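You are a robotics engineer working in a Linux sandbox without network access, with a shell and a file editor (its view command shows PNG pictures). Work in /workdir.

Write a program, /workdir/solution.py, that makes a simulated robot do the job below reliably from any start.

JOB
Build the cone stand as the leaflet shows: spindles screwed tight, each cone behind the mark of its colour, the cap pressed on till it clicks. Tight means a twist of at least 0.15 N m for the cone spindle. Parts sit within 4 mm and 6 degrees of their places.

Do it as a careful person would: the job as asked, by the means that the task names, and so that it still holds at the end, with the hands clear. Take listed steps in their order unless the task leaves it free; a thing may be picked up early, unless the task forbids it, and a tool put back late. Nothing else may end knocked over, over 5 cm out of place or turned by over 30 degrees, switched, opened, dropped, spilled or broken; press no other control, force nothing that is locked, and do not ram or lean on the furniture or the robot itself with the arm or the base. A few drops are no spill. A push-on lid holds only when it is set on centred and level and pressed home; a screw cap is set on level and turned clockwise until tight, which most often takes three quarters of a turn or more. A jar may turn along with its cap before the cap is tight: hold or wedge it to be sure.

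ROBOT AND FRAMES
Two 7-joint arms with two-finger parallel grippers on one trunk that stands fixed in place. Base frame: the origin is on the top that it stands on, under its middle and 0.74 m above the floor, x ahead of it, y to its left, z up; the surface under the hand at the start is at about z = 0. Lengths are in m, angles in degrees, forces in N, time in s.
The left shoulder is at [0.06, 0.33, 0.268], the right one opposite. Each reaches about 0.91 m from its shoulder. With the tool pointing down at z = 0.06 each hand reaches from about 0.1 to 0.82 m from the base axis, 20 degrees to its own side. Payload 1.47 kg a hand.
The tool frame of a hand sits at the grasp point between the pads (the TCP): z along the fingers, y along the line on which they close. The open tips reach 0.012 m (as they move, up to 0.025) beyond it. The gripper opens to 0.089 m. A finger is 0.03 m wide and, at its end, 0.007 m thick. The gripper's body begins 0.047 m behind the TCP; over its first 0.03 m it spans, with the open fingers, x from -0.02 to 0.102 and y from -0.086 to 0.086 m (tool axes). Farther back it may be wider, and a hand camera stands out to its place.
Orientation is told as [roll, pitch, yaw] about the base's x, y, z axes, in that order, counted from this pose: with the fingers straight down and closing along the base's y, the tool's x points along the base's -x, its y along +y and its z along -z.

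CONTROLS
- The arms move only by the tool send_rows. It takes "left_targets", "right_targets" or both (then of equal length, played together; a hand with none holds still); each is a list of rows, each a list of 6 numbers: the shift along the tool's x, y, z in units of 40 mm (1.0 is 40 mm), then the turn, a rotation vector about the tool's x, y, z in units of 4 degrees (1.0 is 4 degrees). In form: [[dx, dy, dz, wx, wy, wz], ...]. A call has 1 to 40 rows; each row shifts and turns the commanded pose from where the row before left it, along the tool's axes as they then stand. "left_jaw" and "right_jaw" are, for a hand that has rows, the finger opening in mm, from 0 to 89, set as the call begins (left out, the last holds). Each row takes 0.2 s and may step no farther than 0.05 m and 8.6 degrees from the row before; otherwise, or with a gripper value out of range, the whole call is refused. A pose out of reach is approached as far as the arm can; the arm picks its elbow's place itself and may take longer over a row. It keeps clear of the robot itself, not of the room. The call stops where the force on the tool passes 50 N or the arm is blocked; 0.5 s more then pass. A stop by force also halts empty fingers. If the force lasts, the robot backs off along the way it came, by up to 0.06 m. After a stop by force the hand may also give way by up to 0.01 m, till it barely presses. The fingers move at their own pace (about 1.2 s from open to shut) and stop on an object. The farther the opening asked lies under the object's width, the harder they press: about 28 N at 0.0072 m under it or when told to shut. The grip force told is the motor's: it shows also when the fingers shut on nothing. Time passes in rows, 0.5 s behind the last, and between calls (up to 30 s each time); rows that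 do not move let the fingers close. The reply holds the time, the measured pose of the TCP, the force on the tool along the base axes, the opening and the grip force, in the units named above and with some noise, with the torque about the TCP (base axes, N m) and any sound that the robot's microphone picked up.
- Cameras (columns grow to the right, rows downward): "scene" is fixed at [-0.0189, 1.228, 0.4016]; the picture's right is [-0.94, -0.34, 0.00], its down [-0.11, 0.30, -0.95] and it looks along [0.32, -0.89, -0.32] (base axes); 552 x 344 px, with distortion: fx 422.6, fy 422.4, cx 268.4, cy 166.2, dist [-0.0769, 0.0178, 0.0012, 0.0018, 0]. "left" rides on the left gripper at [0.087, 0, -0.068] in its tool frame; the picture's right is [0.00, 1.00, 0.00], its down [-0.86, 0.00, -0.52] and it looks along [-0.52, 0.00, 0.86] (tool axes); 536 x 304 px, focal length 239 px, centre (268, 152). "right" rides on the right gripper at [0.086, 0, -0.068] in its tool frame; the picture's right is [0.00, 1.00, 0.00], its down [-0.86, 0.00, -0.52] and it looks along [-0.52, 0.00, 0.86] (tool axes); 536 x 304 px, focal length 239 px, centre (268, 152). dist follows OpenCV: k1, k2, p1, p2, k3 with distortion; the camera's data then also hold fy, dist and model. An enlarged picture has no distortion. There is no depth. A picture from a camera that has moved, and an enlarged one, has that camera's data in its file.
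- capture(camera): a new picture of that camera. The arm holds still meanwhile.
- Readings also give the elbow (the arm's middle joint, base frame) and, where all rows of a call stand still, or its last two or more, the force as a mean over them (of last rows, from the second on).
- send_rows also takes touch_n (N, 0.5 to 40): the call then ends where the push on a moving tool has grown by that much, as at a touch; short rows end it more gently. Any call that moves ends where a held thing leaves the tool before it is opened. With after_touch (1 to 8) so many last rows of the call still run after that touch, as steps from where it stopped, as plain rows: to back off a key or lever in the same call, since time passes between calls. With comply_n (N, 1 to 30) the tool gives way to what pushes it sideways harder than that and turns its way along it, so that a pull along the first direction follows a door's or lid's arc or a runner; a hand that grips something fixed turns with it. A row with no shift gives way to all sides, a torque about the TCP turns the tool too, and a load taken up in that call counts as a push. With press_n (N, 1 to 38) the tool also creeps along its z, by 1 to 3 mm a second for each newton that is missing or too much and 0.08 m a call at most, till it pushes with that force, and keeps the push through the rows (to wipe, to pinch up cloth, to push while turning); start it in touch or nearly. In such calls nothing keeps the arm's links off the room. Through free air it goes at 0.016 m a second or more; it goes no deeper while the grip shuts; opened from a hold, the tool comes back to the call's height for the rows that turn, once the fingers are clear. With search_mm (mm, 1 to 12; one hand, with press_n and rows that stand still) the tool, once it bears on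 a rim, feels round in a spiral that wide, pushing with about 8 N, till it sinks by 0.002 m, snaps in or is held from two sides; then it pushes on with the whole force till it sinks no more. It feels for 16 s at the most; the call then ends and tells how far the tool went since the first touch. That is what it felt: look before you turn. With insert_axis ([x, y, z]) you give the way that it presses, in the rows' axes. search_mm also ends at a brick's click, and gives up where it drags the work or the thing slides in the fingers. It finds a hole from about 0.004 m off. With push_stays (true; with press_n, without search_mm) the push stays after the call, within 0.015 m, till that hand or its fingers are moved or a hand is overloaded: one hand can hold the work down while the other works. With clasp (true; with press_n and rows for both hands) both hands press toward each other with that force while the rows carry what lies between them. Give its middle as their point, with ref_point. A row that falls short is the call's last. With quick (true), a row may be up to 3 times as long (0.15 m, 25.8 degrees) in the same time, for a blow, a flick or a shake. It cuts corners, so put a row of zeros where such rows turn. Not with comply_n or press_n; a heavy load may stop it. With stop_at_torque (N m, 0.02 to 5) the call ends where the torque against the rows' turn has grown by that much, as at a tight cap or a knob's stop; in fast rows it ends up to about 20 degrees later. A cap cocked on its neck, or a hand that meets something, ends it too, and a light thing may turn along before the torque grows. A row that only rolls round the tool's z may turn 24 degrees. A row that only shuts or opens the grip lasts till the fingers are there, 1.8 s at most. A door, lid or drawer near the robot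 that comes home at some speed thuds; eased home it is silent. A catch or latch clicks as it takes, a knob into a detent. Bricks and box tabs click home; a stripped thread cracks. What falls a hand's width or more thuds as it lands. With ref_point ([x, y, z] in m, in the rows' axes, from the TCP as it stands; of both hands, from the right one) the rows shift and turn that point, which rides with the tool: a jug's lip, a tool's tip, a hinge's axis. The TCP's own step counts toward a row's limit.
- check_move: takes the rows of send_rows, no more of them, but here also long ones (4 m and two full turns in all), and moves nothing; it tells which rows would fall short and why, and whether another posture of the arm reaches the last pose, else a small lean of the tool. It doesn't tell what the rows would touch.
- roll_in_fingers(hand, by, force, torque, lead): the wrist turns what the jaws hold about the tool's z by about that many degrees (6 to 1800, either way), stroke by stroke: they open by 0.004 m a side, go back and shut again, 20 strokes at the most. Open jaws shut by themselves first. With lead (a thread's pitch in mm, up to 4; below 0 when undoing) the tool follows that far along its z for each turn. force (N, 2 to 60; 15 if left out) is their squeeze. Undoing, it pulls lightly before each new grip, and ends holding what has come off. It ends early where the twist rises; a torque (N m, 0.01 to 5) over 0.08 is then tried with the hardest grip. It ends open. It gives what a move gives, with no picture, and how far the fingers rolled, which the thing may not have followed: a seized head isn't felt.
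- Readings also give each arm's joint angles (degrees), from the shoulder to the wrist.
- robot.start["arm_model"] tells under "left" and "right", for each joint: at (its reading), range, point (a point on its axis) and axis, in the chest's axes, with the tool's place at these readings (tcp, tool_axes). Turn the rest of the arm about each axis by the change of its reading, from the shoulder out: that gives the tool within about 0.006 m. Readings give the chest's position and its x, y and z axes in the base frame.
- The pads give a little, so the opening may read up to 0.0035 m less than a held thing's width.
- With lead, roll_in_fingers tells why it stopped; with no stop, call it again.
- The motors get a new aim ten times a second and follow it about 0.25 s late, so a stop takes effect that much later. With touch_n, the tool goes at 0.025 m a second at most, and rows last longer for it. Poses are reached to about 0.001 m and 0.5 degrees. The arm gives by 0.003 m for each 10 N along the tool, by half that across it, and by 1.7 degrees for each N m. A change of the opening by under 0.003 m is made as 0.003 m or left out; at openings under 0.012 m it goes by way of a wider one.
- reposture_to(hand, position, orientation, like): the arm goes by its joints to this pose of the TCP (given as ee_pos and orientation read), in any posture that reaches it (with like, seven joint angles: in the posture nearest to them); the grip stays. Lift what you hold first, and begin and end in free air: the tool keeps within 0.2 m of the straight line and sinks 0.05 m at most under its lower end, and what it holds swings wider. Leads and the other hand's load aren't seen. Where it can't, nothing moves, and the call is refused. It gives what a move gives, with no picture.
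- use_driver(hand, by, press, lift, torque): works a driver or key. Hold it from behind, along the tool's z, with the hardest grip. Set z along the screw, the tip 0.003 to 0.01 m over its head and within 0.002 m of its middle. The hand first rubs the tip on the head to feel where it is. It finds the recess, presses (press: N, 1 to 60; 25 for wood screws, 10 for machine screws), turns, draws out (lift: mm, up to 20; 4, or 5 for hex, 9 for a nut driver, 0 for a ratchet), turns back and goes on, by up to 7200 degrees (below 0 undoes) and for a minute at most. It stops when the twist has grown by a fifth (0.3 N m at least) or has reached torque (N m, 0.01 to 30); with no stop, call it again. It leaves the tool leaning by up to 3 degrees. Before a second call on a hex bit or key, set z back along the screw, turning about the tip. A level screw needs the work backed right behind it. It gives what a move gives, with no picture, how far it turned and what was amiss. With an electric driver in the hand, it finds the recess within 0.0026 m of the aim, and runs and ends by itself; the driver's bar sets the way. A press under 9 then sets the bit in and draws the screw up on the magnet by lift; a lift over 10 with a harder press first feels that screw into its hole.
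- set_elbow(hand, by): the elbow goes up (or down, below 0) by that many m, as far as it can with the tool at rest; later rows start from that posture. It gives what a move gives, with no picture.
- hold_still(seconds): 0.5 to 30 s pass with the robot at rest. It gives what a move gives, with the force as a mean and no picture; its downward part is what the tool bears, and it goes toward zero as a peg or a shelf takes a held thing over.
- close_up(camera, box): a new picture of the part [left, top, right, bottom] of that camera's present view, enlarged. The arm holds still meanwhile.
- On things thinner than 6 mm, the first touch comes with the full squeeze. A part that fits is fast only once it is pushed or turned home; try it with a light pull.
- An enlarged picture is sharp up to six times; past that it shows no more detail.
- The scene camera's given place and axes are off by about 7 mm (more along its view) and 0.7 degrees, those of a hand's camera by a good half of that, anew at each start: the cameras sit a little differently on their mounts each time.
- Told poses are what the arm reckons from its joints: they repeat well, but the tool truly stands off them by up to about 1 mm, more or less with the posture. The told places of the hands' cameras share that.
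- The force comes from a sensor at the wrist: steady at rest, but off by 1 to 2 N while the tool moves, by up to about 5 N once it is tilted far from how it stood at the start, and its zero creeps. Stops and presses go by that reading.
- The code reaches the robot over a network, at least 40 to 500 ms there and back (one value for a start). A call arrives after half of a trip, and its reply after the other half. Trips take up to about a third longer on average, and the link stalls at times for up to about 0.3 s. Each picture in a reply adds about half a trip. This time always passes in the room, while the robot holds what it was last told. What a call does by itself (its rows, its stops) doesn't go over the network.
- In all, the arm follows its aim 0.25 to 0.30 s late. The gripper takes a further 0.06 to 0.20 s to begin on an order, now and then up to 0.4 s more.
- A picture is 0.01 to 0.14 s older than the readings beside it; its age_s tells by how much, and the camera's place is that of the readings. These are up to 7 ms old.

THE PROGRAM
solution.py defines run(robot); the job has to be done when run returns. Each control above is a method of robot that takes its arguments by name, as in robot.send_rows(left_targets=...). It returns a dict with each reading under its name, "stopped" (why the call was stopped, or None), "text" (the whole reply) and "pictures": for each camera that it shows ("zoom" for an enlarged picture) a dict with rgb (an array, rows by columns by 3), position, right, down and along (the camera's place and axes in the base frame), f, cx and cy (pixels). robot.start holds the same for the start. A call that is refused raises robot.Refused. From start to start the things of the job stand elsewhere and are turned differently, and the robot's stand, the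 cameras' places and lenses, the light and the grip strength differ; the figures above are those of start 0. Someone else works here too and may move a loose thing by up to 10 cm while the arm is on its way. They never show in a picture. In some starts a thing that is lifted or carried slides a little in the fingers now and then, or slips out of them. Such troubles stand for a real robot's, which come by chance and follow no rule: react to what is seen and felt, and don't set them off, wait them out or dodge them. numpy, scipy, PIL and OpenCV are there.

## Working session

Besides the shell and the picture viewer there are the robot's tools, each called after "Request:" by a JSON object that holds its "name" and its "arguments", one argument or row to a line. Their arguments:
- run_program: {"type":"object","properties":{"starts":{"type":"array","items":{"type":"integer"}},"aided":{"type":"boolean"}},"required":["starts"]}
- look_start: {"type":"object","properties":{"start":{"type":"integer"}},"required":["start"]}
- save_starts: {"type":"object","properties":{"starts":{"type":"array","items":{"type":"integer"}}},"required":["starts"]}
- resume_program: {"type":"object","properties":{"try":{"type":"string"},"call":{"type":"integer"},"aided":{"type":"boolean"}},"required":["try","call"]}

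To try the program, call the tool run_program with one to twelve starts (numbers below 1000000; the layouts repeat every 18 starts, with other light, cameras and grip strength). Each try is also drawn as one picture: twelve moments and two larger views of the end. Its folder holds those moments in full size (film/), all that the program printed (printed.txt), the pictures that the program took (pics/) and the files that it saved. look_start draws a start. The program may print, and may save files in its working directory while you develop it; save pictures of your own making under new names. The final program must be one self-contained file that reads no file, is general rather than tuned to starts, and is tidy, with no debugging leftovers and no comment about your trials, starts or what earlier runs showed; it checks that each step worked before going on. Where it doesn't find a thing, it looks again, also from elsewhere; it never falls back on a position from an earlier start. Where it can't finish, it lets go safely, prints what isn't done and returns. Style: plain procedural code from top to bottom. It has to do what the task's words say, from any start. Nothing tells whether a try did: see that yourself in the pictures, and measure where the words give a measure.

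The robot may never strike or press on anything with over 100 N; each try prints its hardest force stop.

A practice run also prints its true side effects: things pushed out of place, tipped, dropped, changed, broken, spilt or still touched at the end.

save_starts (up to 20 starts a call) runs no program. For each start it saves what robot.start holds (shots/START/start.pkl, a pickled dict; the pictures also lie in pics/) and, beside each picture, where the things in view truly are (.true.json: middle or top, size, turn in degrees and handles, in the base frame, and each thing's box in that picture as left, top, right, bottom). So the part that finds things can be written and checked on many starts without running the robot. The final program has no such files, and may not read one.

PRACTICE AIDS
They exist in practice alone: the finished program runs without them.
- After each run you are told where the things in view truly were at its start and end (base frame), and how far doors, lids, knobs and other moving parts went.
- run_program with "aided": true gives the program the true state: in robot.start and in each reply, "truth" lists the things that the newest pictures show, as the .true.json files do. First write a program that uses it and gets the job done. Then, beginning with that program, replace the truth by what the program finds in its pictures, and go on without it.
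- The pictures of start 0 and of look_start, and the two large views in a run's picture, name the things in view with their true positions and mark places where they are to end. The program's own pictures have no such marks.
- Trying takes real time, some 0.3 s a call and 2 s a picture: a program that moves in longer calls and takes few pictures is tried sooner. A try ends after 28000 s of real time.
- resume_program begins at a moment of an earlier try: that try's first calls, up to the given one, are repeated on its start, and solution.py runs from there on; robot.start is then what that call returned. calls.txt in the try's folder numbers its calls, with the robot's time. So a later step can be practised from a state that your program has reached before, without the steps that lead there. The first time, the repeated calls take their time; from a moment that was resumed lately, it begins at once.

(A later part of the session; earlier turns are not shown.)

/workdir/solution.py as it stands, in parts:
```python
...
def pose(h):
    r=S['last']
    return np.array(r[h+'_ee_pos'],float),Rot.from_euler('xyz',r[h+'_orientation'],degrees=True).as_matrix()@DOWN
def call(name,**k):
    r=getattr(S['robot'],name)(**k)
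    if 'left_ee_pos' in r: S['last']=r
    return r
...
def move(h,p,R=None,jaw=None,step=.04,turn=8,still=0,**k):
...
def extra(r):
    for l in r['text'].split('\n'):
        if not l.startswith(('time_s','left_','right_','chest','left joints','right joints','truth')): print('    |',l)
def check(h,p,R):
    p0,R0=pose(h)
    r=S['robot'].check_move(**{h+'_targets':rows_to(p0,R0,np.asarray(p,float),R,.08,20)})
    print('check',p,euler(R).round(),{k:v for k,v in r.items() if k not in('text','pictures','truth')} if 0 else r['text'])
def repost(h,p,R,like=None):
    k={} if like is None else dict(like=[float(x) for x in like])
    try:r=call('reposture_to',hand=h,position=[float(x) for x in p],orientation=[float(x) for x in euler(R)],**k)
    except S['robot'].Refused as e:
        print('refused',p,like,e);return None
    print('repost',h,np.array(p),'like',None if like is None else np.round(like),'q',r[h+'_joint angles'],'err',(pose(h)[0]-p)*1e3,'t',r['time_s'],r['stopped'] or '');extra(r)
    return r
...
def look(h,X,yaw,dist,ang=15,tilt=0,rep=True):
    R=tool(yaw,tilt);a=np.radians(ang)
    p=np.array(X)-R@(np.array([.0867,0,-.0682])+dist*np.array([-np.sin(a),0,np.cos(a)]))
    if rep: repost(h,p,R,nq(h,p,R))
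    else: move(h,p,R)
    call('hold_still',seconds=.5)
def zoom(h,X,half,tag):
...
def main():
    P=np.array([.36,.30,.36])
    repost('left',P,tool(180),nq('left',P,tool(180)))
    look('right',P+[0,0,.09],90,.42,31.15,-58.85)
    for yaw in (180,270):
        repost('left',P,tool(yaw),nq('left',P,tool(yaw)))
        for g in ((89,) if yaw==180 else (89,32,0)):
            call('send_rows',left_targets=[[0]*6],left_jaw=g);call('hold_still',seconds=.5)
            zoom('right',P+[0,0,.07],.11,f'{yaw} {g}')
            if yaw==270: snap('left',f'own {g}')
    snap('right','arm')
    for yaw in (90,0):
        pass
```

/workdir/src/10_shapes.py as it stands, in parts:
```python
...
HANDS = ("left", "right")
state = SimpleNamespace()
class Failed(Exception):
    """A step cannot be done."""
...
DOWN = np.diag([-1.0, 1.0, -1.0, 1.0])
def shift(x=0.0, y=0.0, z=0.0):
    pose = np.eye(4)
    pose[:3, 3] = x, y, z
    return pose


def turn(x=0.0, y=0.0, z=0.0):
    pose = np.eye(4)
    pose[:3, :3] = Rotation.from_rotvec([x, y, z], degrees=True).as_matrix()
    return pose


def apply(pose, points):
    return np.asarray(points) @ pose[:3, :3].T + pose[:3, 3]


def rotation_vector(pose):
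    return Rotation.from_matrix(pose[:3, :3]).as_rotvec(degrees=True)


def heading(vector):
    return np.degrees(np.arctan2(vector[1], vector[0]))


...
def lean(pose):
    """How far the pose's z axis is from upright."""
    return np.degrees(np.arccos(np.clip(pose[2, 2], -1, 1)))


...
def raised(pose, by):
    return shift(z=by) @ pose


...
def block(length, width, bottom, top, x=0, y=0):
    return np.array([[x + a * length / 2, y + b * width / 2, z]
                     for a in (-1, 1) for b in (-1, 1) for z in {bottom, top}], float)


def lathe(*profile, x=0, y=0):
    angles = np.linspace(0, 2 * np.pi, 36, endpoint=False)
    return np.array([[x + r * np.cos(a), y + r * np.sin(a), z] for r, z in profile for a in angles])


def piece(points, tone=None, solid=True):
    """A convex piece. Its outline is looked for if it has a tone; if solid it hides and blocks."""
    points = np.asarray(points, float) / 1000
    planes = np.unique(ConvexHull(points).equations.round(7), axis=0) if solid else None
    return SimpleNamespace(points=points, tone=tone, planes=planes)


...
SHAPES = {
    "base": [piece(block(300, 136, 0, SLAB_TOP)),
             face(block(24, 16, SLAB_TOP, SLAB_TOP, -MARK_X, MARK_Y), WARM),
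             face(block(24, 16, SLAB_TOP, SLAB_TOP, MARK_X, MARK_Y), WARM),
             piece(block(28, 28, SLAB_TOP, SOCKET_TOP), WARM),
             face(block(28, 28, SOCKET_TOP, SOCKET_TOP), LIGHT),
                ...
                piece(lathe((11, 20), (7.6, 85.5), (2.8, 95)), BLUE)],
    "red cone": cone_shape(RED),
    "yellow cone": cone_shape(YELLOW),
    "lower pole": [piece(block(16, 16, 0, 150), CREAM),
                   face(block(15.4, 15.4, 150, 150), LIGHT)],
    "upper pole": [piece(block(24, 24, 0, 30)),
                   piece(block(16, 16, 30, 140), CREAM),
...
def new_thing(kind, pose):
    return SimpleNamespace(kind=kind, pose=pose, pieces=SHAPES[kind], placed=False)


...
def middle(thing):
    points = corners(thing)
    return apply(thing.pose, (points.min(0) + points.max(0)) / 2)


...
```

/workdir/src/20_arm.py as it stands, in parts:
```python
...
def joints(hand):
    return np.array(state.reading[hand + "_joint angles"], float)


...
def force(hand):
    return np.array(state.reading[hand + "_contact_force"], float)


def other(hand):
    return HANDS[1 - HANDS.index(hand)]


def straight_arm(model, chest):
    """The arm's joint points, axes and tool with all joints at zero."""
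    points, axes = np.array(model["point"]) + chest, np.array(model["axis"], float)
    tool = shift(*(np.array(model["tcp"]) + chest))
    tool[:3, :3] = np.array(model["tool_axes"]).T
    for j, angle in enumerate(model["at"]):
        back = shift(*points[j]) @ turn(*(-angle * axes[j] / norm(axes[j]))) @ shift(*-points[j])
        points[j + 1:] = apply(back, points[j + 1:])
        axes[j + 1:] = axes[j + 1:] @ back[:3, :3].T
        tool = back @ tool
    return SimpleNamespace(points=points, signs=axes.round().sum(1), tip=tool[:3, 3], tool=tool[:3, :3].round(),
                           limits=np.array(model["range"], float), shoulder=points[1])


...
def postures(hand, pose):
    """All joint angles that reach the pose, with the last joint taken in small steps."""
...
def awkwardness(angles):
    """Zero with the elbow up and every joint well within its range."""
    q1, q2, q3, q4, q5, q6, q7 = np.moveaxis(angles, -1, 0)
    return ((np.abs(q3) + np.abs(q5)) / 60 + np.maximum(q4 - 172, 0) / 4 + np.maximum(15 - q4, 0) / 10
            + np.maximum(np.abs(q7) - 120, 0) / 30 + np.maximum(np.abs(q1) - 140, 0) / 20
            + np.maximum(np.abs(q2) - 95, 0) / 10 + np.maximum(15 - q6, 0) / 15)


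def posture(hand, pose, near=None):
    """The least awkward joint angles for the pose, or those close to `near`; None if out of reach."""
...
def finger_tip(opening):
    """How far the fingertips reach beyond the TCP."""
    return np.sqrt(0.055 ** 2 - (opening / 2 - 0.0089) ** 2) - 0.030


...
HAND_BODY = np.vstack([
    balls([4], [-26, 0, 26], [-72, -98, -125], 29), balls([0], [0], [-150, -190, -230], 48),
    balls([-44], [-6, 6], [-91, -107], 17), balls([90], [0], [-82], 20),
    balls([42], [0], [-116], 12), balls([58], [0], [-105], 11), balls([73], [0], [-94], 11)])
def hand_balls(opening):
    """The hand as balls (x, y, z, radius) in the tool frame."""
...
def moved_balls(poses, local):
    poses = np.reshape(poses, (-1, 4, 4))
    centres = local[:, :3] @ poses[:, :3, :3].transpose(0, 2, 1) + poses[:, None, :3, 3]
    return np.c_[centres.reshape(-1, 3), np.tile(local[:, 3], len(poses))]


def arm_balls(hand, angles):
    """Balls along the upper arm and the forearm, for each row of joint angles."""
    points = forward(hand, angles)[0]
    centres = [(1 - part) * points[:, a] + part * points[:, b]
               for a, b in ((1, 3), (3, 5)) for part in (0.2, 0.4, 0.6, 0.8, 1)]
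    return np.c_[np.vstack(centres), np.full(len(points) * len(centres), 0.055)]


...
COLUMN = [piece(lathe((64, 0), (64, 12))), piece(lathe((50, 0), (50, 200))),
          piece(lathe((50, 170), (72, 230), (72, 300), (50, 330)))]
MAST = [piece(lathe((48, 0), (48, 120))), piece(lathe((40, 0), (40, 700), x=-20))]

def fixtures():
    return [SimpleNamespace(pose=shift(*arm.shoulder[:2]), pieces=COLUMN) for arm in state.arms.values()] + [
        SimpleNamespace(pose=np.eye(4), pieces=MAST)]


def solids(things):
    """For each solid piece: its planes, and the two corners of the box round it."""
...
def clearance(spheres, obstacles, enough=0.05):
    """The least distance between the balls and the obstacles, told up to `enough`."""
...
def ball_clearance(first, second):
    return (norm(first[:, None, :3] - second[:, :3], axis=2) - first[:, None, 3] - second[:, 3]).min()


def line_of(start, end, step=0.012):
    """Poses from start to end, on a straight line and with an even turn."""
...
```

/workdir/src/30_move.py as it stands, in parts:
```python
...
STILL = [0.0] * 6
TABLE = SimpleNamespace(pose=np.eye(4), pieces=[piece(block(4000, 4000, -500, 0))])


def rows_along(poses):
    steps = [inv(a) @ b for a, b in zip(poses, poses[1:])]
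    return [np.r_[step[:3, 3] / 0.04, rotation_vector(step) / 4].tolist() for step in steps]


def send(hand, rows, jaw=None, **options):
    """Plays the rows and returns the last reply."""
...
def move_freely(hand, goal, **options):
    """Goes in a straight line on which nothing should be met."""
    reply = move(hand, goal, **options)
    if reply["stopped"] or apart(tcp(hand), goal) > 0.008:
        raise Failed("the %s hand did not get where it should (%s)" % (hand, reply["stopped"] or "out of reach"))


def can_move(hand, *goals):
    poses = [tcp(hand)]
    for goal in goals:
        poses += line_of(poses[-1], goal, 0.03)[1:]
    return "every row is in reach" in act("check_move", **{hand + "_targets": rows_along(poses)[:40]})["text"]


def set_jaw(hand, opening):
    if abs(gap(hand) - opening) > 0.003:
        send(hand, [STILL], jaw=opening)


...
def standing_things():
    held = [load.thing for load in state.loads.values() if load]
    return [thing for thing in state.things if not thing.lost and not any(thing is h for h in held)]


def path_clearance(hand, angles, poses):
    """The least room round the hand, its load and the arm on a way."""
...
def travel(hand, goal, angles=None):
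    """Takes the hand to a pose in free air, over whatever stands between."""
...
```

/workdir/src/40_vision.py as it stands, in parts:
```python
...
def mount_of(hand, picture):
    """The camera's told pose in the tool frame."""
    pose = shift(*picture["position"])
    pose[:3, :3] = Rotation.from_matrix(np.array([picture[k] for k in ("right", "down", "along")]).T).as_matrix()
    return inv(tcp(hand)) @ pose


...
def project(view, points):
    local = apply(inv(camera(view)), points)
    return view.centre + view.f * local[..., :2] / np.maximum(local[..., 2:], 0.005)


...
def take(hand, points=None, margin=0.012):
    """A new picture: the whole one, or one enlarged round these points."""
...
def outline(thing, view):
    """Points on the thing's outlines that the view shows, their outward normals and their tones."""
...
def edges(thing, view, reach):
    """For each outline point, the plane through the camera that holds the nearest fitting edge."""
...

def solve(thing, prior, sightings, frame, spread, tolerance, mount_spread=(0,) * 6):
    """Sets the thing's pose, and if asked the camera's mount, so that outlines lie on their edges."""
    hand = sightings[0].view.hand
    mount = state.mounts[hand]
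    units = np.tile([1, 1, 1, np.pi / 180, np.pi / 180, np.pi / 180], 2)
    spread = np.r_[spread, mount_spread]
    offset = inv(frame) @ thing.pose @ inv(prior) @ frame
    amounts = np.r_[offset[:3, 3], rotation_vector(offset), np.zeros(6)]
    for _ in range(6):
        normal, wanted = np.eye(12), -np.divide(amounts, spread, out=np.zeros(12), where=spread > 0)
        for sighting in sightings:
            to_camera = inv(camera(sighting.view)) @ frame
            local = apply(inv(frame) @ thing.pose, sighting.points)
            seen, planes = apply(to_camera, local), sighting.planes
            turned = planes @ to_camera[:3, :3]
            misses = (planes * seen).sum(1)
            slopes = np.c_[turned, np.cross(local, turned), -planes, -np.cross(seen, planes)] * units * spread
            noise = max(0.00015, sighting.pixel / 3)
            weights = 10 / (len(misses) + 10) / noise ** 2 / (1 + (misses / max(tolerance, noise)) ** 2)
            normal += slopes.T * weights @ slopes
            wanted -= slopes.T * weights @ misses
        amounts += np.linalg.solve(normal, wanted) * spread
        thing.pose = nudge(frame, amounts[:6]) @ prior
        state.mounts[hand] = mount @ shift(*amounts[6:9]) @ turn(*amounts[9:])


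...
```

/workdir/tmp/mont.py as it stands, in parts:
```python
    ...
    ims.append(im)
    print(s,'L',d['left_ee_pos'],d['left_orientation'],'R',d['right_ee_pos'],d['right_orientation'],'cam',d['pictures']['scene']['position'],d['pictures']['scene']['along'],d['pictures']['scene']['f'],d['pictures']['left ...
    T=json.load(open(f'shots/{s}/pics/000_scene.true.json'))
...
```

```bash
cd /workdir; cat > src/60_plan.py <<'E'
# ---------------------------------------------------------------- choosing grasps

def grip(width, upright, lying=(), spin=20, slant=45):
    """A thing's width, and the heights along its axis at which it is taken when upright and when lying."""
    return SimpleNamespace(width=width / 1000, upright=np.array(upright) / 1000, lying=np.array(lying) / 1000,
                           spin=spin, slant=slant)


GRIPS = {"dish": grip(24, [10], slant=25),
         "spindle": grip(22, [73], [45, 62, 28, 10]),
         "red cone": grip(52, [132], [95, 120, 70]),
         "yellow cone": grip(52, [132], [95, 120, 70]),
         "lower pole": grip(16, [124], [100, 75, 125], spin=90),
         "upper pole": grip(16, [120], [95, 70, 120], spin=90),
         "bar": grip(24, [13], spin=180, slant=25),
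         "cap": grip(25, [13], [9])}
TILTS = (0, 10, 20, 30, 45, 55, 65, 75, 90, 105, 120)
BACK_OFF = 0.085


def padded_hand(opening):
    spheres = hand_balls(opening)
    spheres[spheres[:, 3] > 0.01, 3] += 0.004
    return spheres


def hand_room(pose, opening, width, room, own):
    """The least room round the hand at a grasp or a release, and on its ways there and away."""
    opened, back = padded_hand(opening), pose @ shift(z=-BACK_OFF)
    least = min(clearance(moved_balls(pose, opened), room + own), clearance(moved_balls(pose, hand_balls(width)), room))
    for way, obstacles in ((line_of(pose, back), room + own), (line_of(back, raised(back, 0.2), 0.02), room),
                           (line_of(pose, raised(pose, 0.2)), room)):
        if least > 0:
            least = min(least, clearance(moved_balls(way, opened), obstacles))
    return least


def stance(hand, pose, hover, room):
    """How awkward the arm is at the pose, and its joint angles at the hover before it; None if it cannot."""
    found = postures(hand, pose)
    if not len(found):
        return None
    cost = awkwardness(found) + np.abs(found[:, 6]) / 200
    body = moved_balls(pose, HAND_BODY[HAND_BODY[:, 2] > -0.16])
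    fixed = solids(fixtures()[-1:] + [fixtures()[HANDS.index(other(hand))]])
    for k in np.argsort(cost)[:24:3]:
        links = arm_balls(hand, found[k])
        if clearance(links, room + fixed) < 0.015 or ball_clearance(body, links[:7]) < 0.005:
            continue
        angles = posture(hand, hover, found[k])
        if angles is not None and np.abs(angles - found[k]).max() < 60:
            return SimpleNamespace(cost=cost[k], angles=angles)
    return None


def surroundings(thing):
    return solids([t for t in standing_things() if t is not thing] + fixtures()), solids([TABLE])


def crowding(pose, opening, others):
    return 3 * max(0, 1 - clearance(moved_balls(pose, padded_hand(opening)), others) / 0.012)


def pickups(thing):
    """Every way to take hold of the thing where it is, the best first."""
    spec, lying = GRIPS[thing.kind], lean(thing.pose) > 30
    others, table = surroundings(thing)
    room, own, found = others + table, solids([thing]), []
    for (rank, height), spin, tilt in itertools.product(enumerate(spec.lying if lying else spec.upright),
                                                        range(0, 360, spec.spin), {*TILTS, *np.negative(TILTS)}):
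        frame = shift(z=height) @ turn(z=spin) @ DOWN @ turn(y=tilt)
        world = thing.pose @ frame
        slant, roll = lean(world @ DOWN), np.degrees(np.arcsin(abs(world[2, 1])))
        if slant > spec.slant + 6 * lying + 0.5 or roll > 25:
            continue
        for margin, depth in itertools.product((0.008, 0.004), (0.011, 0.008, 0.0055, 0.003, 0.001, -0.001)):
            if lying and depth * abs(np.sin(np.radians(tilt))) + 0.012 * abs(np.cos(np.radians(tilt))) < 0.0028:
                continue
            grasp, opening = frame @ shift(z=depth - finger_tip(spec.width)), spec.width + 2 * margin
            pose = thing.pose @ grasp
            if hand_room(pose, opening, spec.width, room, own) < 0.0012:
                continue
            cost = (slant / 30 + roll / 10 + rank * 0.4 + (margin < 0.008) + crowding(pose, opening, others)
                    + sum(1 for tried in thing.refused if np.allclose(tried, pose, atol=0.2)) * 3)
            for hand in HANDS:
                arm = stance(hand, pose, pose @ shift(z=-BACK_OFF), room)
                if arm:
                    found.append(SimpleNamespace(hand=hand, grasp=grasp, opening=opening, tilt=tilt, angles=arm.angles,
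                                                 cost=cost + arm.cost + 6 * (hand != state.main)))
            break
    return sorted(found, key=lambda pickup: pickup.cost)


def best_transfer(thing, choices, goals, rise):
    """The best of the pickups with which the thing can be set down at one of the goal poses, or None."""
    others, table = surroundings(thing)
    room, width, best, known = others + table, GRIPS[thing.kind].width, None, {}
    for pickup, goal in itertools.product(choices, goals):
        if best and pickup.cost >= best.cost:
            break
        pose = goal @ pickup.grasp
        key = (pickup.hand, pickup.opening, *(pose[:3].ravel() * 2000).round())
        if key not in known:
            known[key] = None
            if lean(pose @ DOWN) < 70 and hand_room(pose, pickup.opening, width, room, []) > 0.0012:
                known[key] = stance(pickup.hand, pose, raised(pose, rise), room)
        if known[key]:
            cost = pickup.cost + known[key].cost + crowding(pose, pickup.opening, others) + lean(pose @ DOWN) / 60
            if not best or cost < best.cost:
                best = SimpleNamespace(pickup=pickup, goal=goal, rise=rise, angles=known[key].angles, cost=cost)
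    return best


def open_spots(thing):
    """Bare places on the table among the kit's parts, those with most room and in easy reach first."""
    low, high = state.area.min_bound, state.area.max_bound
    spots = np.mgrid[low[0]:high[0]:0.02, low[1]:high[1]:0.02].reshape(2, -1).T
    spots = spots[(spots @ state.area.equations[:, :2].T + state.area.equations[:, 2] < 0).all(1)]
    others = surroundings(thing)[0]
    room = np.array([min(clearance(np.array([[*spot, 0.01, 0]]), others, 0.12) + 0.04,
                         clearance(np.array([[*spot, 0.15, 0]]), others, 0.16)) for spot in spots])
    radius = norm(spots - state.arms[state.main].shoulder[:2], axis=1)
    cost = -room / 0.03 + np.maximum(np.abs(radius - 0.37) - 0.07, 0) / 0.03 + norm(spots - middle(thing)[:2], axis=1) / 0.2
    chosen = []
    for k in np.argsort(cost):
        if room[k] > 0.08 and all(norm(spots[k] - spot) > 0.07 for spot in chosen):
            chosen.append(spots[k])
    return chosen[:6]


def plan_detour(thing, choices):
    """A transfer to an open place from which the thing is easier to take: upright if it can be, else as it lies."""
    spots = open_spots(thing)
    as_it_lies = shift(*-middle(thing)[:2]) @ thing.pose
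    for attitude in [np.eye(4), as_it_lies][:1 + (lean(thing.pose) > 30)]:
        plans = []
        for rank, spot in enumerate(spots):
            goals = [shift(*spot) @ turn(z=yaw) @ attitude for yaw in range(0, 360, 20)]
            plan = best_transfer(thing, choices[:40], goals, 0.03)
            if plan:
                plans.append((plan.cost + 0.5 * rank, rank, plan))
            if len(plans) == 2:
                break
        if plans:
            return min(plans)[2]
    return None


E
sed -i 's/pieces=SHAPES\[kind\], placed=False)/pieces=SHAPES[kind], placed=False, lost=False, refused=[])/' src/10_shapes.py
cat > dev/truthworld.py <<'E'
import json, glob, pickle
def truth_list(layout):
    T={}
    for f in glob.glob(f'/workdir/shots/{layout}/pics/*.true.json'):
        for t in json.load(open(f))['things']: T[(t['name'],tuple(t['centre']))]=t
    L=list(T.values())
    if not any(t['name']=='pole cap' for t in L): L.append(dict(name='pole cap',centre={1:[.108,.262,.009],2:[.12,.24,.009],5:[.15,.2,.009]}[layout],yaw=0,tilt=0))
    return L
KIND={'cone dish':('dish',.007),'thread cone':('cone',.084),'lower pole':('lower pole',.075),'upper pole':('upper pole',.082),'thread guide bar':('bar',.008),'cone spindle':('spindle',.0475),'cone stand base':('base',.026),'pole cap':('cap',.009)}
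def truth_pose(t):
    return shift(*t['centre'])@turn(z=t['yaw'])@turn(y=t['tilt'])@shift(z=-KIND[t['name']][1])
def truth_things(layout):
    L=truth_list(layout);out=[]
    base=[truth_pose(t) for t in L if t['name']=='cone stand base'][0]
    for t in L:
        if t['name'] in KIND:
            k=KIND[t['name']][0]
            if k=='cone':
                xs=sorted(apply(inv(base),u['centre'])[0] for u in L if u['name']==t['name'])
                k='red cone' if apply(inv(base),t['centre'])[0]<sum(xs)/2 else 'yellow cone'
            out.append(new_thing(k,truth_pose(t)))
        if t['name']=='leaflet' and 'leaflet' in SHAPES:
            out.append(new_thing('leaflet',shift(*t['centre'][:2])@turn(z=t['yaw'])))
    out.append(new_thing('rack',base@shift(.17,.16)))
    return out
E
cat > tmp/t2.py <<'E'
import sys,time,pickle,json,numpy as np
exec(''.join(open(f).read() for f in ['src/10_shapes.py','src/20_arm.py','src/30_move.py','src/40_vision.py','src/60_plan.py','dev/truthworld.py']))
np.set_printoptions(precision=3,suppress=True,linewidth=200)
SHAPES.setdefault('leaflet',[piece(np.vstack([block(420,193,0,0),block(420,10,265,265,0,40)]))])
def show(p,what):
    k=p.pickup;pose=thing.pose@k.grasp
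    print(f'   {what} {k.hand[0]} cost {k.cost:.1f}/{p.cost:.1f} tilt {k.tilt} slant {lean(pose@DOWN):.0f} roll {np.degrees(np.arcsin(pose[2,1])):.0f} tip {apply(k.grasp,[0,0,.025])[2]*1e3:.0f} open {k.opening*1e3:.0f} q',k.angles.round().astype(int),'->',p.angles.round().astype(int),p.goal[:2,3] if what!='direct' else '')
for s in eval(sys.argv[1]):
    st=pickle.load(open(f'shots/{s}/start.pkl','rb'))
    state.reading=st;state.arms={h:straight_arm(st['arm_model'][h],st['chest position']) for h in HANDS};state.loads=dict.fromkeys(HANDS)
    state.things=truth_things(s);B=[t for t in state.things if t.kind=='base'][0].pose
    state.main='left' if B[1,3]>0 else 'right'
    state.area=ConvexHull([middle(t)[:2] for t in state.things if t.kind in GRIPS])
    get=lambda k:[t for t in state.things if t.kind==k]
    steps=[(get('dish')[0],.085,.018,20),(get('dish')[1],-.085,.018,20)]
    sp=sorted(get('spindle'),key=lambda t:lean(t.pose))
    steps+=[(sp[0],.085,.032,20),(sp[1],-.085,.032,20),(get('red cone')[0],.085,.021,20),(get('yellow cone')[0],-.085,.021,20),(get('lower pole')[0],0,.018,90),(get('upper pole')[0],0,.144,90),(get('bar')[0],0,.284,180),(get('cap')[0],0,.3,20)]
    print('layout',s);t0=time.time()
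    for thing,x,z,sy in steps:
        goals=[B@shift(x,0,z)@turn(z=a) for a in range(0,360,sy)]
        for k in range(4):
            ch=pickups(thing)
            p=best_transfer(thing,[c for c in ch if c.hand==state.main and (thing.kind!='spindle' or c.tilt==0)],goals,.04)
            if p:
                if p.cost>3.2:print('  ',thing.kind,end='');show(p,'direct')
                thing.pose=p.goal;break
            p=plan_detour(thing,ch)
            if not p: print('   FAIL',thing.kind,len(ch));break
            print('  ',thing.kind,end='');show(p,'stand' if lean(p.goal)<5 else 'lie');thing.pose=p.goal
    print('   time',round(time.time()-t0,1))
E
(python3 tmp/t2.py "range(0,9)" > tmp/o1.txt 2>&1 &  python3 tmp/t2.py "range(9,18)" > tmp/o2.txt 2>&1; wait); cat tmp/o1.txt tmp/o2.txt | cut -c1-190
```

```text
layout 0
   FAIL dish 0
   FAIL dish 0
   FAIL spindle 0
   FAIL spindle 0
   FAIL red cone 0
   FAIL yellow cone 0
   FAIL lower pole 0
   FAIL upper pole 0
   FAIL bar 0
   FAIL cap 0
   time 19.9
layout 1
   FAIL dish 0
   FAIL dish 0
   FAIL spindle 0
   FAIL spindle 0
   FAIL red cone 0
   FAIL yellow cone 0
   FAIL lower pole 0
   FAIL upper pole 0
   FAIL bar 0
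   FAIL cap 0
   time 21.4
layout 2
   FAIL dish 0
   FAIL dish 0
   FAIL spindle 0
   FAIL spindle 0
   FAIL red cone 0
   FAIL yellow cone 0
   FAIL lower pole 0
   FAIL upper pole 0
   FAIL bar 0
   FAIL cap 0
   time 23.1
layout 3
   FAIL dish 0
   FAIL dish 0
   FAIL spindle 0
   FAIL spindle 0
   FAIL red cone 0
   FAIL yellow cone 0
   FAIL lower pole 0
   FAIL upper pole 0
   FAIL bar 0
   FAIL cap 0
   time 23.6
layout 4
   FAIL dish 0
   FAIL dish 0
   FAIL spindle 0
   FAIL spindle 0
   FAIL red cone 0
   FAIL yellow cone 0
   FAIL lower pole 0
   FAIL upper pole 0
   FAIL bar 0
   FAIL cap 0
   time 23.9
layout 5
   FAIL dish 0
   FAIL dish 0
   FAIL spindle 0
   FAIL spindle 0
   FAIL red cone 0
   FAIL yellow cone 0
   FAIL lower pole 0
   FAIL upper pole 0
   FAIL bar 0
   FAIL cap 0
   time 23.4
layout 6
   FAIL dish 0
   FAIL dish 0
   FAIL spindle 0
   FAIL spindle 0
   FAIL red cone 0
   FAIL yellow cone 0
   FAIL lower pole 0
   FAIL upper pole 0
   FAIL bar 0
   FAIL cap 0
   time 25.2
layout 7
   FAIL dish 0
   FAIL dish 0
   FAIL spindle 0
   FAIL spindle 0
   FAIL red cone 0
   FAIL yellow cone 0
   FAIL lower pole 0
   FAIL upper pole 0
   FAIL bar 0
   FAIL cap 0
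   time 23.9
layout 8
   FAIL dish 0
   FAIL dish 0
   FAIL spindle 0
   FAIL spindle 0
   FAIL red cone 0
   FAIL yellow cone 0
   FAIL lower pole 0
   FAIL upper pole 0
   FAIL bar 0
   FAIL cap 0
   time 26.2
layout 9
   FAIL dish 0
   FAIL dish 0
   FAIL spindle 0
   FAIL spindle 0
   FAIL red cone 0
   FAIL yellow cone 0
   FAIL lower pole 0
   FAIL upper pole 0
   FAIL bar 0
   FAIL cap 0
   time 20.4
layout 10
   FAIL dish 0
   FAIL dish 0
   FAIL spindle 0
   FAIL spindle 0
   FAIL red cone 0
   FAIL yellow cone 0
   FAIL lower pole 0
   FAIL upper pole 0
   FAIL bar 0
   FAIL cap 0
   time 23.8
layout 11
   FAIL dish 0
   FAIL dish 0
   FAIL spindle 0
   FAIL spindle 0
   FAIL red cone 0
   FAIL yellow cone 0
   FAIL lower pole 0
   FAIL upper pole 0
   FAIL bar 0
   FAIL cap 0
   time 24.1
layout 12
   FAIL dish 0
   FAIL dish 0
   FAIL spindle 0
   FAIL spindle 0
   FAIL red cone 0
   FAIL yellow cone 0
   FAIL lower pole 0
   FAIL upper pole 0
   FAIL bar 0
   FAIL cap 0
   time 25.4
layout 13
   FAIL dish 0
   FAIL dish 0
   FAIL spindle 0
   FAIL spindle 0
   FAIL red cone 0
   FAIL yellow cone 0
   FAIL lower pole 0
   FAIL upper pole 0
   FAIL bar 0
   FAIL cap 0
   time 25.4
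layout 14
   FAIL dish 0
   FAIL dish 0
   FAIL spindle 0
   FAIL spindle 0
   FAIL red cone 0
   FAIL yellow cone 0
   FAIL lower pole 0
   FAIL upper pole 0
   FAIL bar 0
   FAIL cap 0
   time 23.5
layout 15
   FAIL dish 0
   FAIL dish 0
   FAIL spindle 0
   FAIL spindle 0
   FAIL red cone 0
   FAIL yellow cone 0
   FAIL lower pole 0
   FAIL upper pole 0
   FAIL bar 0
   FAIL cap 0
   time 24.4
layout 16
   FAIL dish 0
   FAIL dish 0
   FAIL spindle 0
   FAIL spindle 0
   FAIL red cone 0
   FAIL yellow cone 0
   FAIL lower pole 0
   FAIL upper pole 0
   FAIL bar 0
   FAIL cap 0
   time 25.1
layout 17
   FAIL dish 0
   FAIL dish 0
   FAIL spindle 0
   FAIL spindle 0
   FAIL red cone 0
   FAIL yellow cone 0
   FAIL lower pole 0
   FAIL upper pole 0
   FAIL bar 0
   FAIL cap 0
   time 25.3
```

```bash
cd /workdir; python3 - <<'E'
import re
s=open('src/60_plan.py').read()
s=s.replace('''def stance(hand, pose, hover, room):''','''def stance(hand, pose, hover, things):''')
s=s.replace('''    fixed = solids(fixtures()[-1:] + [fixtures()[HANDS.index(other(hand))]])
''','''    room = things + solids([TABLE, state.mast, state.arms[other(hand)].column])
''').replace("clearance(links, room + fixed)","clearance(links, room)")
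s=s.replace('''    return solids([t for t in standing_things() if t is not thing] + fixtures()), solids([TABLE])''','''    """The other things, the same with the robot's fixed parts, and all of that with the table."""
    things = solids([t for t in standing_things() if t is not thing])
    return things, things + solids(fixtures()), things + solids(fixtures() + [TABLE])''')
s=s.replace('''    others, table = surroundings(thing)
    room, own, found = others + table, solids([thing]), []''','''    things, others, room = surroundings(thing)
    own, found = solids([thing]), []''').replace("pose @ shift(z=-BACK_OFF), room)\n                if arm","pose @ shift(z=-BACK_OFF), things)\n                if arm")
s=s.replace('''    others, table = surroundings(thing)
    room, width, best, known = others + table, GRIPS[thing.kind].width, None, {}''','''    things, others, room = surroundings(thing)
    width, best, known = GRIPS[thing.kind].width, None, {}''').replace("raised(pose, rise), room)","raised(pose, rise), things)").replace("surroundings(thing)[0]","surroundings(thing)[1]")
s=s.replace('''    room = things + solids([TABLE, state.mast, state.arms[other(hand)].column])''','''    room = things + solids([TABLE, MAST, state.arms[other(hand)].column])''')
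open('src/60_plan.py','w').write(s)
s=open('src/20_arm.py').read()
s=s.replace('''MAST = [piece(lathe((48, 0), (48, 120))), piece(lathe((40, 0), (40, 700), x=-20))]''','''MAST = SimpleNamespace(pose=np.eye(4), pieces=[piece(lathe((48, 0), (48, 120))),
                                               piece(lathe((40, 0), (40, 700), x=-20))])
TABLE = SimpleNamespace(pose=np.eye(4), pieces=[piece(block(4000, 4000, -500, 0))])''')
s=s.replace('''    return [SimpleNamespace(pose=shift(*arm.shoulder[:2]), pieces=COLUMN) for arm in state.arms.values()] + [
        SimpleNamespace(pose=np.eye(4), pieces=MAST)]''','''    return [arm.column for arm in state.arms.values()] + [MAST]''')
s=s.replace('''shoulder=points[1])''','''shoulder=points[1],
                           column=SimpleNamespace(pose=shift(*points[1, :2]), pieces=COLUMN))''')
open('src/20_arm.py','w').write(s)
s=open('src/30_move.py').read()
s=s.replace('''TABLE = SimpleNamespace(pose=np.eye(4), pieces=[piece(block(4000, 4000, -500, 0))])\n''','')
open('src/30_move.py','w').write(s)
E
export OMP_NUM_THREADS=1 OPENBLAS_NUM_THREADS=1
(python3 tmp/t2.py "[0,1,5,7,8]" > tmp/o1.txt 2>&1 &  python3 tmp/t2.py "[10,12,13,16,17]" > tmp/o2.txt 2>&1; wait); cat tmp/o1.txt tmp/o2.txt | cut -c1-190 | sed 's/  */ /g'
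```

```text
layout 0
 spindle direct l cost 1.9/4.8 tilt 0 slant 0 roll 0 tip 62 open 38 q [ 7 -38 1 160 1 59 29] -> [ 56 -92 -41 171 -42 98 0] 
 time 23.4
layout 1
 spindle direct l cost 0.9/3.6 tilt 0 slant 0 roll 0 tip 62 open 38 q [ 22 -50 0 166 0 65 -18] -> [ 39 -91 -42 171 -42 98 3] 
 spindle stand l cost 5.9/6.9 tilt -55 slant 39 roll 0 tip 63 open 38 q [143 35 -90 146 4 58 120] -> [-65 56 1 59 -5 119 -4] [0.228 0.733]
 cap direct l cost 1.9/3.3 tilt -45 slant 45 roll 0 tip 14 open 41 q [ 70 -4 -12 151 -2 78 0] -> [-47 -12 3 109 6 127 7] 
 time 26.4
layout 5
 spindle lie l cost 6.9/7.7 tilt 90 slant 20 roll -20 tip 10 open 38 q [ 39 -45 -8 177 -35 41 -22] -> [-50 15 -1 126 -4 59 70] [0.294 0.629]
 spindle stand l cost 3.1/4.1 tilt -55 slant 39 roll 0 tip 44 open 38 q [-124 38 52 109 -1 74 -130] -> [-60 48 1 77 0 110 2] [0.27 0.67]
 time 32.0
layout 7
 spindle stand l cost 6.6/7.6 tilt -55 slant 39 roll 0 tip 44 open 38 q [104 5 -2 161 142 -49 -14] -> [-65 56 -1 62 -4 116 -6] [0.217 0.735]
 cap direct l cost 1.8/3.2 tilt -30 slant 30 roll 0 tip 8 open 41 q [ 50 -26 0 164 1 73 2] -> [-59 -32 1 123 17 114 34] 
 time 27.3
layout 8
 spindle direct r cost 5.6/7.1 tilt 0 slant 0 roll 0 tip 62 open 38 q [ 28 -95 -41 168 -43 104 18] -> [ 30 -62 0 172 0 70 0] 
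 spindle lie r cost 0.9/1.1 tilt -105 slant 11 roll 0 tip 46 open 38 q [-13 -34 -1 166 3 58 15] -> [ 73 20 2 120 1 51 6] [0.186 0.152]
 spindle stand r cost 4.2/5.8 tilt -65 slant 29 roll 0 tip 62 open 38 q [ 54 -14 26 168 0 -4 12] -> [ 60 63 4 53 22 124 26] [0.169 0.108]
 FAIL cap 0
 time 33.5
layout 10
 spindle stand r cost 3.0/4.0 tilt -55 slant 39 roll 0 tip 44 open 38 q [-117 39 92 152 -1 37 -99] -> [ -3 32 -1 105 -3 98 -3] [ 0.37 -0.366]
 spindle stand r cost 3.7/6.5 tilt 65 slant 29 roll 0 tip 62 open 38 q [-5 29 1 98 17 77 30] -> [ -89 59 66 117 2 73 -119] [ 0.45 -0.346]
 time 33.0
layout 12
 spindle lie l cost 0.5/0.7 tilt -105 slant 11 roll 0 tip 46 open 38 q [ 28 -28 0 162 -2 57 -6] -> [-64 17 -1 124 1 50 0] [0.266 0.765]
 spindle stand l cost 4.0/5.2 tilt -65 slant 29 roll 0 tip 62 open 38 q [-66 -16 1 172 -1 -5 2] -> [-62 74 -2 33 -2 138 -4] [0.246 0.722]
 spindle lie l cost 6.1/6.6 tilt -120 slant 26 roll 0 tip 10 open 30 q [ 7 0 35 137 -18 65 -29] -> [-64 34 1 95 -2 76 -3] [0.27 0.763]
 spindle stand l cost 4.2/5.4 tilt -65 slant 29 roll 0 tip 62 open 38 q [-51 -17 -18 172 -1 -4 -9] -> [-62 74 -2 33 -2 138 -4] [0.246 0.722]
 time 39.2
layout 13
 spindle stand l cost 4.5/7.2 tilt 65 slant 29 roll 0 tip 27 open 38 q [ -4 -45 2 177 36 58 58] -> [-139 65 60 103 0 76 -120] [0.241 0.728]
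 spindle lie l cost 8.7/9.5 tilt 90 slant 20 roll -20 tip 10 open 38 q [ -47 -38 47 160 -136 -34 56] -> [-60 22 1 116 -3 63 74] [0.273 0.693]
 spindle stand l cost 2.9/3.9 tilt -55 slant 39 roll 0 tip 44 open 38 q [-128 42 51 103 -1 73 -126] -> [-64 57 1 60 -4 117 -3] [0.241 0.728]
 time 34.8
layout 16
 spindle lie l cost 3.2/3.3 tilt 90 slant 3 roll 0 tip 62 open 38 q [ 22 -42 0 171 0 54 -2] -> [-63 14 -1 130 0 39 -7] [0.217 0.683]
 spindle stand l cost 1.0/3.7 tilt 65 slant 28 roll 0 tip 44 open 38 q [-64 33 1 92 -3 84 -4] -> [-141 64 62 105 1 77 -119] [0.243 0.723]
 spindle lie l cost 2.1/2.3 tilt -105 slant 11 roll 0 tip 29 open 38 q [ 29 -35 1 169 -14 46 -86] -> [-64 19 -2 120 3 52 6] [0.256 0.769]
 spindle stand l cost 4.3/5.5 tilt -65 slant 29 roll 0 tip 62 open 38 q [-85 -18 27 171 1 -4 15] -> [-63 74 -1 33 -3 138 -4] [0.243 0.723]
 time 41.3
layout 17
 spindle direct l cost 1.9/4.7 tilt 0 slant 0 roll 0 tip 62 open 38 q [ 34 -56 4 168 3 68 4] -> [ 56 -92 -41 171 -42 98 0] 
 spindle stand l cost 3.5/4.5 tilt -55 slant 39 roll 0 tip 44 open 38 q [169 37 -97 154 2 50 112] -> [-57 54 0 66 2 115 3] [0.302 0.679]
 bar direct l cost 4.3/5.1 tilt -20 slant 20 roll 0 tip 5 open 40 q [ 30 -55 37 172 43 80 24] -> [-44 -48 -1 134 14 107 48] 
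 time 29.0
```

```bash
cd /workdir; cat > src/50_find.py <<'E'
# ---------------------------------------------------------------- finding things

def home(hand, azimuth=0, radius=0.30):
    """A high pose from which the hand's camera looks down on its side of the table."""
    outward = azimuth if hand == "left" else -azimuth
    return (shift(*state.arms[hand].shoulder[:2], 0.40) @ turn(z=outward) @ shift(x=radius)
            @ turn(z=180) @ DOWN @ turn(y=15))


def look_from(hand, pose):
    travel(hand, pose)
    return take(hand)


def viewpoint(hand, point, distance, swing, off_axis=18):
    """The upright tool pose that has the point before its camera, turned by `swing` from facing the arm."""
    yaw = heading(point - state.arms[hand].shoulder) + 180 + swing
    ray = distance * np.array([-np.sin(np.radians(off_axis)), 0, np.cos(np.radians(off_axis))])
    return shift(*point) @ turn(z=yaw) @ DOWN @ shift(*-(state.mounts[hand][:3, 3] + ray))


def is_free(hand, pose):
    angles = posture(hand, pose)
    return (angles is not None and awkwardness(angles) < 3
            and path_clearance(hand, angles, line_of(pose, raised(pose, 0.15), 0.03)) > 0.025)


def resting_spread(thing):
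    """How a thing that rests on the table may differ from its pose: shifts, then turns."""
    if thing.kind.endswith("pole") and lean(thing.pose) < 10:
        return np.array([0.003, 0.003, 0, 0.7, 0.7, 3])
    is_round = thing.kind in GRIPS and GRIPS[thing.kind].spin < 90 and not 30 < lean(thing.pose) < 150
    return np.array([0.01, 0.01, 0, 0, 0, 0 if is_round else 8])


def match_resting(thing, view, span=0.012):
    spread = resting_spread(thing)
    frame = shift(*middle(thing)[:2])
    return match(thing, view, frame, spread, [span, span, 0, 0, 0, spread[5] if spread[5] > 3 else 0])


def features(thing):
    return apply(thing.pose, np.vstack([part.points for part in thing.pieces if part.tone]))


def calibrate(hand, thing, views):
    """Looks at a still thing from several sides and finds its pose together with the camera's true mount."""
    sightings, prior, told = [], thing.pose, state.mounts[hand]
    for distance, swing, off_axis in views:
        pose = viewpoint(hand, middle(thing), distance, swing, off_axis)
        if not is_free(hand, pose):
            continue
        travel(hand, pose)
        view = take(hand, features(thing), 0.02)
        before = thing.pose
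        sighting = match(thing, view, shift(*middle(thing)), [0.01, 0.01, 0.01, 0.5, 0.5, 3], [0.014, 0.014, 0, 0, 0, 0])
        thing.pose = before
        if sighting.support > 0.45:
            close = np.abs(sighting.misses) < 1.5
            sighting.points, sighting.planes = sighting.points[close], sighting.planes[close]
            sightings.append(sighting)
            state.mounts[hand] = told
            solve(thing, prior, sightings, shift(*middle(thing)), resting_spread(thing), 0.02,
                  [0.002, 0.002, 0.005, 0.3, 0.3, 0.3], 0.0003)
    if len(sightings) < 3:
        raise Failed("the %s could not be measured" % thing.kind)


E
python3 - <<'E'
s=open('/workdir/src/40_vision.py').read()
s=s.replace('''def solve(thing, prior, sightings, frame, spread, tolerance, mount_spread=(0,) * 6):
    """Sets the thing's pose, and if asked the camera's mount, so that outlines lie on their edges."""''','''def solve(thing, prior, sightings, frame, spread, tolerance, mount_spread=(0,) * 6, play=0):
    """Sets the thing's pose, and if asked the camera's mount, so that outlines lie on their edges.

    The spreads say how far each may differ from what was known; `play` is the error of each told tool pose.
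    """''')
s=s.replace('''            normal += slopes.T * weights @ slopes
            wanted -= slopes.T * weights @ misses
''','''            loose = planes.T * weights * play
            weighted = slopes.T * weights - (loose @ slopes).T @ np.linalg.solve(loose @ planes * play + np.eye(3), loose)
            normal += weighted @ slopes
            wanted -= weighted @ misses
''')
open('/workdir/src/40_vision.py','w').write(s)
E
cat > dev/wrap.py <<'E'


# ======================= development wrapper (not part of the final program) =======================
import os, pickle, time, traceback, json, glob, copy, sys
np.set_printoptions(precision=4, suppress=True, linewidth=220)
DEV = SimpleNamespace(calls=0, views=[], truth=None, log=None, t0=time.time(), shots=0)
def say(*a):
    DEV.log.write(' '.join(str(x) for x in a) + '\n'); DEV.log.flush()
def mm(v): return np.round(np.asarray(v, float) * 1000, 1)
def prt(*a):
    say('PRINT', *a); sys.stdout.write(' '.join(str(x) for x in a) + '\n')
print = prt
_act = act
def act(control, **k):
    DEV.calls += 1
    hand = k.get('hand') or k.get('camera') or ('left' if 'left_targets' in k else 'right' if 'right_targets' in k else getattr(state, 'main', 'left'))
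    short = {a: (len(b) if a.endswith('targets') else np.round(b, 3).tolist() if a != 'like' else np.round(b).astype(int).tolist()) for a, b in k.items() if a not in ('hand', 'camera', 'box', 'position', 'orientation')}
    try: r = _act(control, **k)
    except state.robot.Refused as e:
        say(f'#{DEV.calls} {control} {short} REFUSED {e}'); raise
    if r.get('truth') is not None: DEV.truth = r['truth']
    extra = ' | '.join(l for l in r['text'].split('\n') if l.strip() and not l.startswith(('time_s', 'left_', 'right_', 'chest', 'left joints', 'right joints', 'truth')))
    if 'left_ee_pos' in r:
        say(f"#{DEV.calls} t{r['time_s']:.0f} {control[:6]} {hand[0]} {str(short).replace(hand + '_', '').replace(chr(39), '')} p{mm(r[hand + '_ee_pos'])} F{r[hand + '_contact_force']} M{r[hand + '_moment']} g{r[hand + '_finger_gap'] * 1e3:.1f}", ('q' + str(joints(hand).round().astype(int))) if control == 'reposture_to' else '', 'STOP ' + r['stopped'] if r['stopped'] else '', extra[:400])
    elif control == 'check_move' and 'every row' not in extra: say(f'#{DEV.calls} check', extra[:400])
    return r
_new_view = new_view
def new_view(hand, picture):
    v = _new_view(hand, picture); v.n = len(DEV.views)
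    DEV.views.append(v.n)
    pickle.dump(dict(hand=hand, tool=v.tool, f=v.f, rgb=np.asarray(picture['rgb']), centre=v.centre, robot=v.robot, mount=state.mounts[hand], call=DEV.calls,
                     truth=DEV.truth, things=[(t.kind, t.pose, t.lost, t.placed) for t in state.things], gap=gap(hand), load=state.loads[hand] and (state.loads[hand].thing.kind, state.loads[hand].grasp)), open(f'v{v.n:03d}.pkl', 'wb'))
    return v
def overlay(thing, view, sighting, text):
    im = np.ascontiguousarray(view.rgb.astype(np.uint8)[:, :, ::-1])
    o = outline(thing, view)
    for p in project(view, apply(thing.pose, o.points)): cv2.circle(im, (int(p[0] * 8), int(p[1] * 8)), 8, (255, 0, 255), -1, cv2.LINE_AA, 3)
    close = np.abs(sighting.misses) < max(1, 0.0005 / sighting.pixel)
    for p in project(view, apply(thing.pose, sighting.points[close])): cv2.circle(im, (int(p[0] * 8), int(p[1] * 8)), 8, (0, 255, 0), -1, cv2.LINE_AA, 3)
    cv2.putText(im, text, (3, 14), 0, .45, (0, 0, 0), 3); cv2.putText(im, text, (3, 14), 0, .45, (255, 255, 255), 1)
    cv2.imwrite(f'o{DEV.shots:03d}.jpg', im); DEV.shots += 1
_match = match
def match(thing, view, frame, spread, span=None):
    before = thing.pose
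    s = _match(thing, view, frame, spread, span)
    if view.f > 250 or state.loads[view.hand]:
        d = inv(frame) @ thing.pose @ inv(before) @ frame
        say(f'   match o{DEV.shots} v{view.n} {thing.kind} sup {s.support:.2f} n {s.shown} share {s.share:.2f} d {mm(d[:3, 3])} {rotation_vector(d).round(1)} at {mm(thing.pose[:3, 3])}')
        overlay(thing, view, s, f'o{DEV.shots} v{view.n} {thing.kind} {s.support:.2f}')
    return s
def checkpoint(tag):
    keep = {k: v for k, v in vars(state).items() if k not in ('robot', 'reading')}
    pickle.dump((keep, DEV.calls), open(f'c{DEV.calls:03d}.pkl', 'wb'))
    say(f'CHECKPOINT {DEV.calls} {tag} real {time.time() - DEV.t0:.0f}')
def layout_of(start):
    return int(np.argmin([norm(np.r_[d['left_ee_pos'], d['right_ee_pos']] - np.r_[start['left_ee_pos'], start['right_ee_pos']]) for d in (pickle.load(open(f'/workdir/shots/{s}/start.pkl', 'rb')) for s in range(18))]))
def restore(robot):
    keep, DEV.calls = pickle.load(open(RESUME, 'rb'))
    vars(state).update(keep); state.robot = robot; state.reading = robot.start
    for t in state.things: t.pieces = SHAPES[t.kind]
    if 'left_ee_pos' not in robot.start: act('hold_still', seconds=0.5)
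_run = run
def run(robot):
    DEV.log = open('log.txt', 'w')
    try:
        if RESUME:
            restore(robot); resumed()
        else: _run(robot)
    except Exception:
        say(traceback.format_exc()); sys.stdout.write(traceback.format_exc())
    finally:
        say('END real', round(time.time() - DEV.t0), 'calls', DEV.calls, 'views', len(DEV.views)); sys.stdout.write('.' * 600 + '\n')
E
cat > dev/x1.py <<'E'

def begin(robot):
    vars(state).clear()
    state.robot, state.reading, state.things, state.loads = robot, robot.start, [], dict.fromkeys(HANDS)
    state.arms = {h: straight_arm(robot.start["arm_model"][h], robot.start["chest position"]) for h in HANDS}
    state.mounts = {h: mount_of(h, robot.start["pictures"][h]) for h in HANDS}
    state.lenses = {h: new_view(h, robot.start["pictures"][h]) for h in HANDS}

def pick(thing, pickup):
    hand=pickup.hand
    travel(hand, thing.pose @ pickup.grasp @ shift(z=-BACK_OFF), pickup.angles)
    set_jaw(hand,pickup.opening)
    take(hand)
    s=match_resting(thing, take(hand, features(thing)))
    pose=thing.pose@pickup.grasp
    say('can',can_move(hand,pose))
    move_freely(hand,pose@shift(z=-.06))
    move_freely(hand,pose,touch_n=6,step=.01)
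    d=inv(pose)@tcp(hand);say('  arrive err',mm(d[:3,3]),rotation_vector(d).round(2))
    send(hand,[STILL],jaw=0)
    d=inv(pose)@tcp(hand);say('  closed err',mm(d[:3,3]),rotation_vector(d).round(2))
    state.loads[hand]=SimpleNamespace(thing=thing,grasp=inv(thing.pose)@tcp(hand),width=gap(hand))
    move_freely(hand,raised(tcp(hand),.035),step=.01)

def in_hand(hand):
    load=state.loads[hand];thing=load.thing
    frame=tcp(hand)@shift(z=finger_tip(gap(hand))-.006)
    s=match(thing,take(hand,features(thing),.008),frame,[.002,.0003,.002,1.5,3,1.5],[.006,0,.006,0,8,0])
    load.grasp=inv(thing.pose)@tcp(hand)

def bring(thing,plan,rise):
    hand=plan.pickup.hand;load=state.loads[hand]
    travel(hand,raised(plan.goal@load.grasp,plan.rise),plan.angles)
    in_hand(hand)
    goal=raised(plan.goal@load.grasp,rise)
    for k in range(2):
        move(hand,goal,step=.02);d=inv(goal)@tcp(hand);say('  hover err',mm(d[:3,3]),rotation_vector(d).round(2))

def probe(hand,depth,step,limit):
    thing=state.loads[hand].thing
    act('hold_still',seconds=.5);f0=force(hand)
    for k in range(int(round(depth/step))):
        send(hand,rows_along([tcp(hand),raised(tcp(hand),-step)]))
        say('     bottom',mm(thing.pose[:3,3]),'dF',(force(hand)-f0).round(1))
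        if (force(hand)-f0)[2]>limit:break

def release(hand,opening,back=BACK_OFF):
    state.loads[hand]=None
    send(hand,[STILL],jaw=opening)
    move_freely(hand,tcp(hand)@shift(z=-back),step=.02)

def transfer(thing,goal,sy,rise):
    ch=[c for c in pickups(thing) if c.hand==state.main and (thing.kind!='spindle' or c.tilt==0)]
    p=best_transfer(thing,ch,[goal@turn(z=a) for a in range(0,360,sy)],rise)
    say('plan',thing.kind,'tilt',p.pickup.tilt,'cost',p.cost)
    pick(thing,p.pickup)
    return p

def start_up(robot):
    begin(robot)
    for h in HANDS: move_freely(h,raised(tcp(h),0.40-tcp(h)[2,3]))
    travel('right',home('right',50))
    for az in (0,50,-50): look_from('left',home('left',az))
    state.things=truth_things(layout_of(robot.start));state.main='left'
    state.base=[t for t in state.things if t.kind=='base'][0]
    state.area=ConvexHull([middle(t)[:2] for t in state.things if t.kind in GRIPS])
    told=state.mounts['left']
    calibrate('left',state.base,[(.33,0,15),(.30,80,25),(.30,-80,25),(.2,-50,15),(.2,0,25),(.2,50,15)])
    d=inv(told)@state.mounts['left'];say('mount',mm(d[:3,3]),rotation_vector(d).round(2),'base',mm(state.base.pose[:3,3]),rotation_vector(state.base.pose))
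    checkpoint('calibrated')
E
cat > dev/x2.py <<'E'
def run(robot):
    start_up(robot);resumed()
def resumed():
    B=state.base.pose;h='left'
    get=lambda k:[t for t in state.things if t.kind==k and not t.placed][0]
    for x in (-.085,.085):
        t=get('dish');p=transfer(t,B@shift(x,0,.018),20,.06);bring(t,p,.028)
        probe(h,.032,.002,8);release(h,p.pickup.opening);t.placed=True
        t.pose=p.goal;match_resting(t,take(h,features(t)))
        checkpoint('dish')
    t=get('spindle');p=transfer(t,B@shift(-.085,0,.032),20,.05);bring(t,p,.013)
    probe(h,.014,.001,4)
    checkpoint('spindle on stud')
E
cat > dev/build.sh <<'E'
#!/bin/bash
# usage: build.sh final | build.sh dev [extra files...]   (RESUME=path for a resumed run)
cd /workdir
if [ "$1" = final ]; then cat src/*.py > solution.py
else shift; { cat src/*.py; echo "RESUME = '$RESUME'"; cat "$@" /dev/null; cat dev/wrap.py; cat dev/post.py 2>/dev/null; } > solution.py; fi
python3 -c "import ast;ast.parse(open('/workdir/solution.py').read())" && wc -l solution.py
E
chmod +x dev/build.sh; dev/build.sh dev dev/truthworld.py dev/x1.py dev/x2.py
```

```text
1103 solution.py
```

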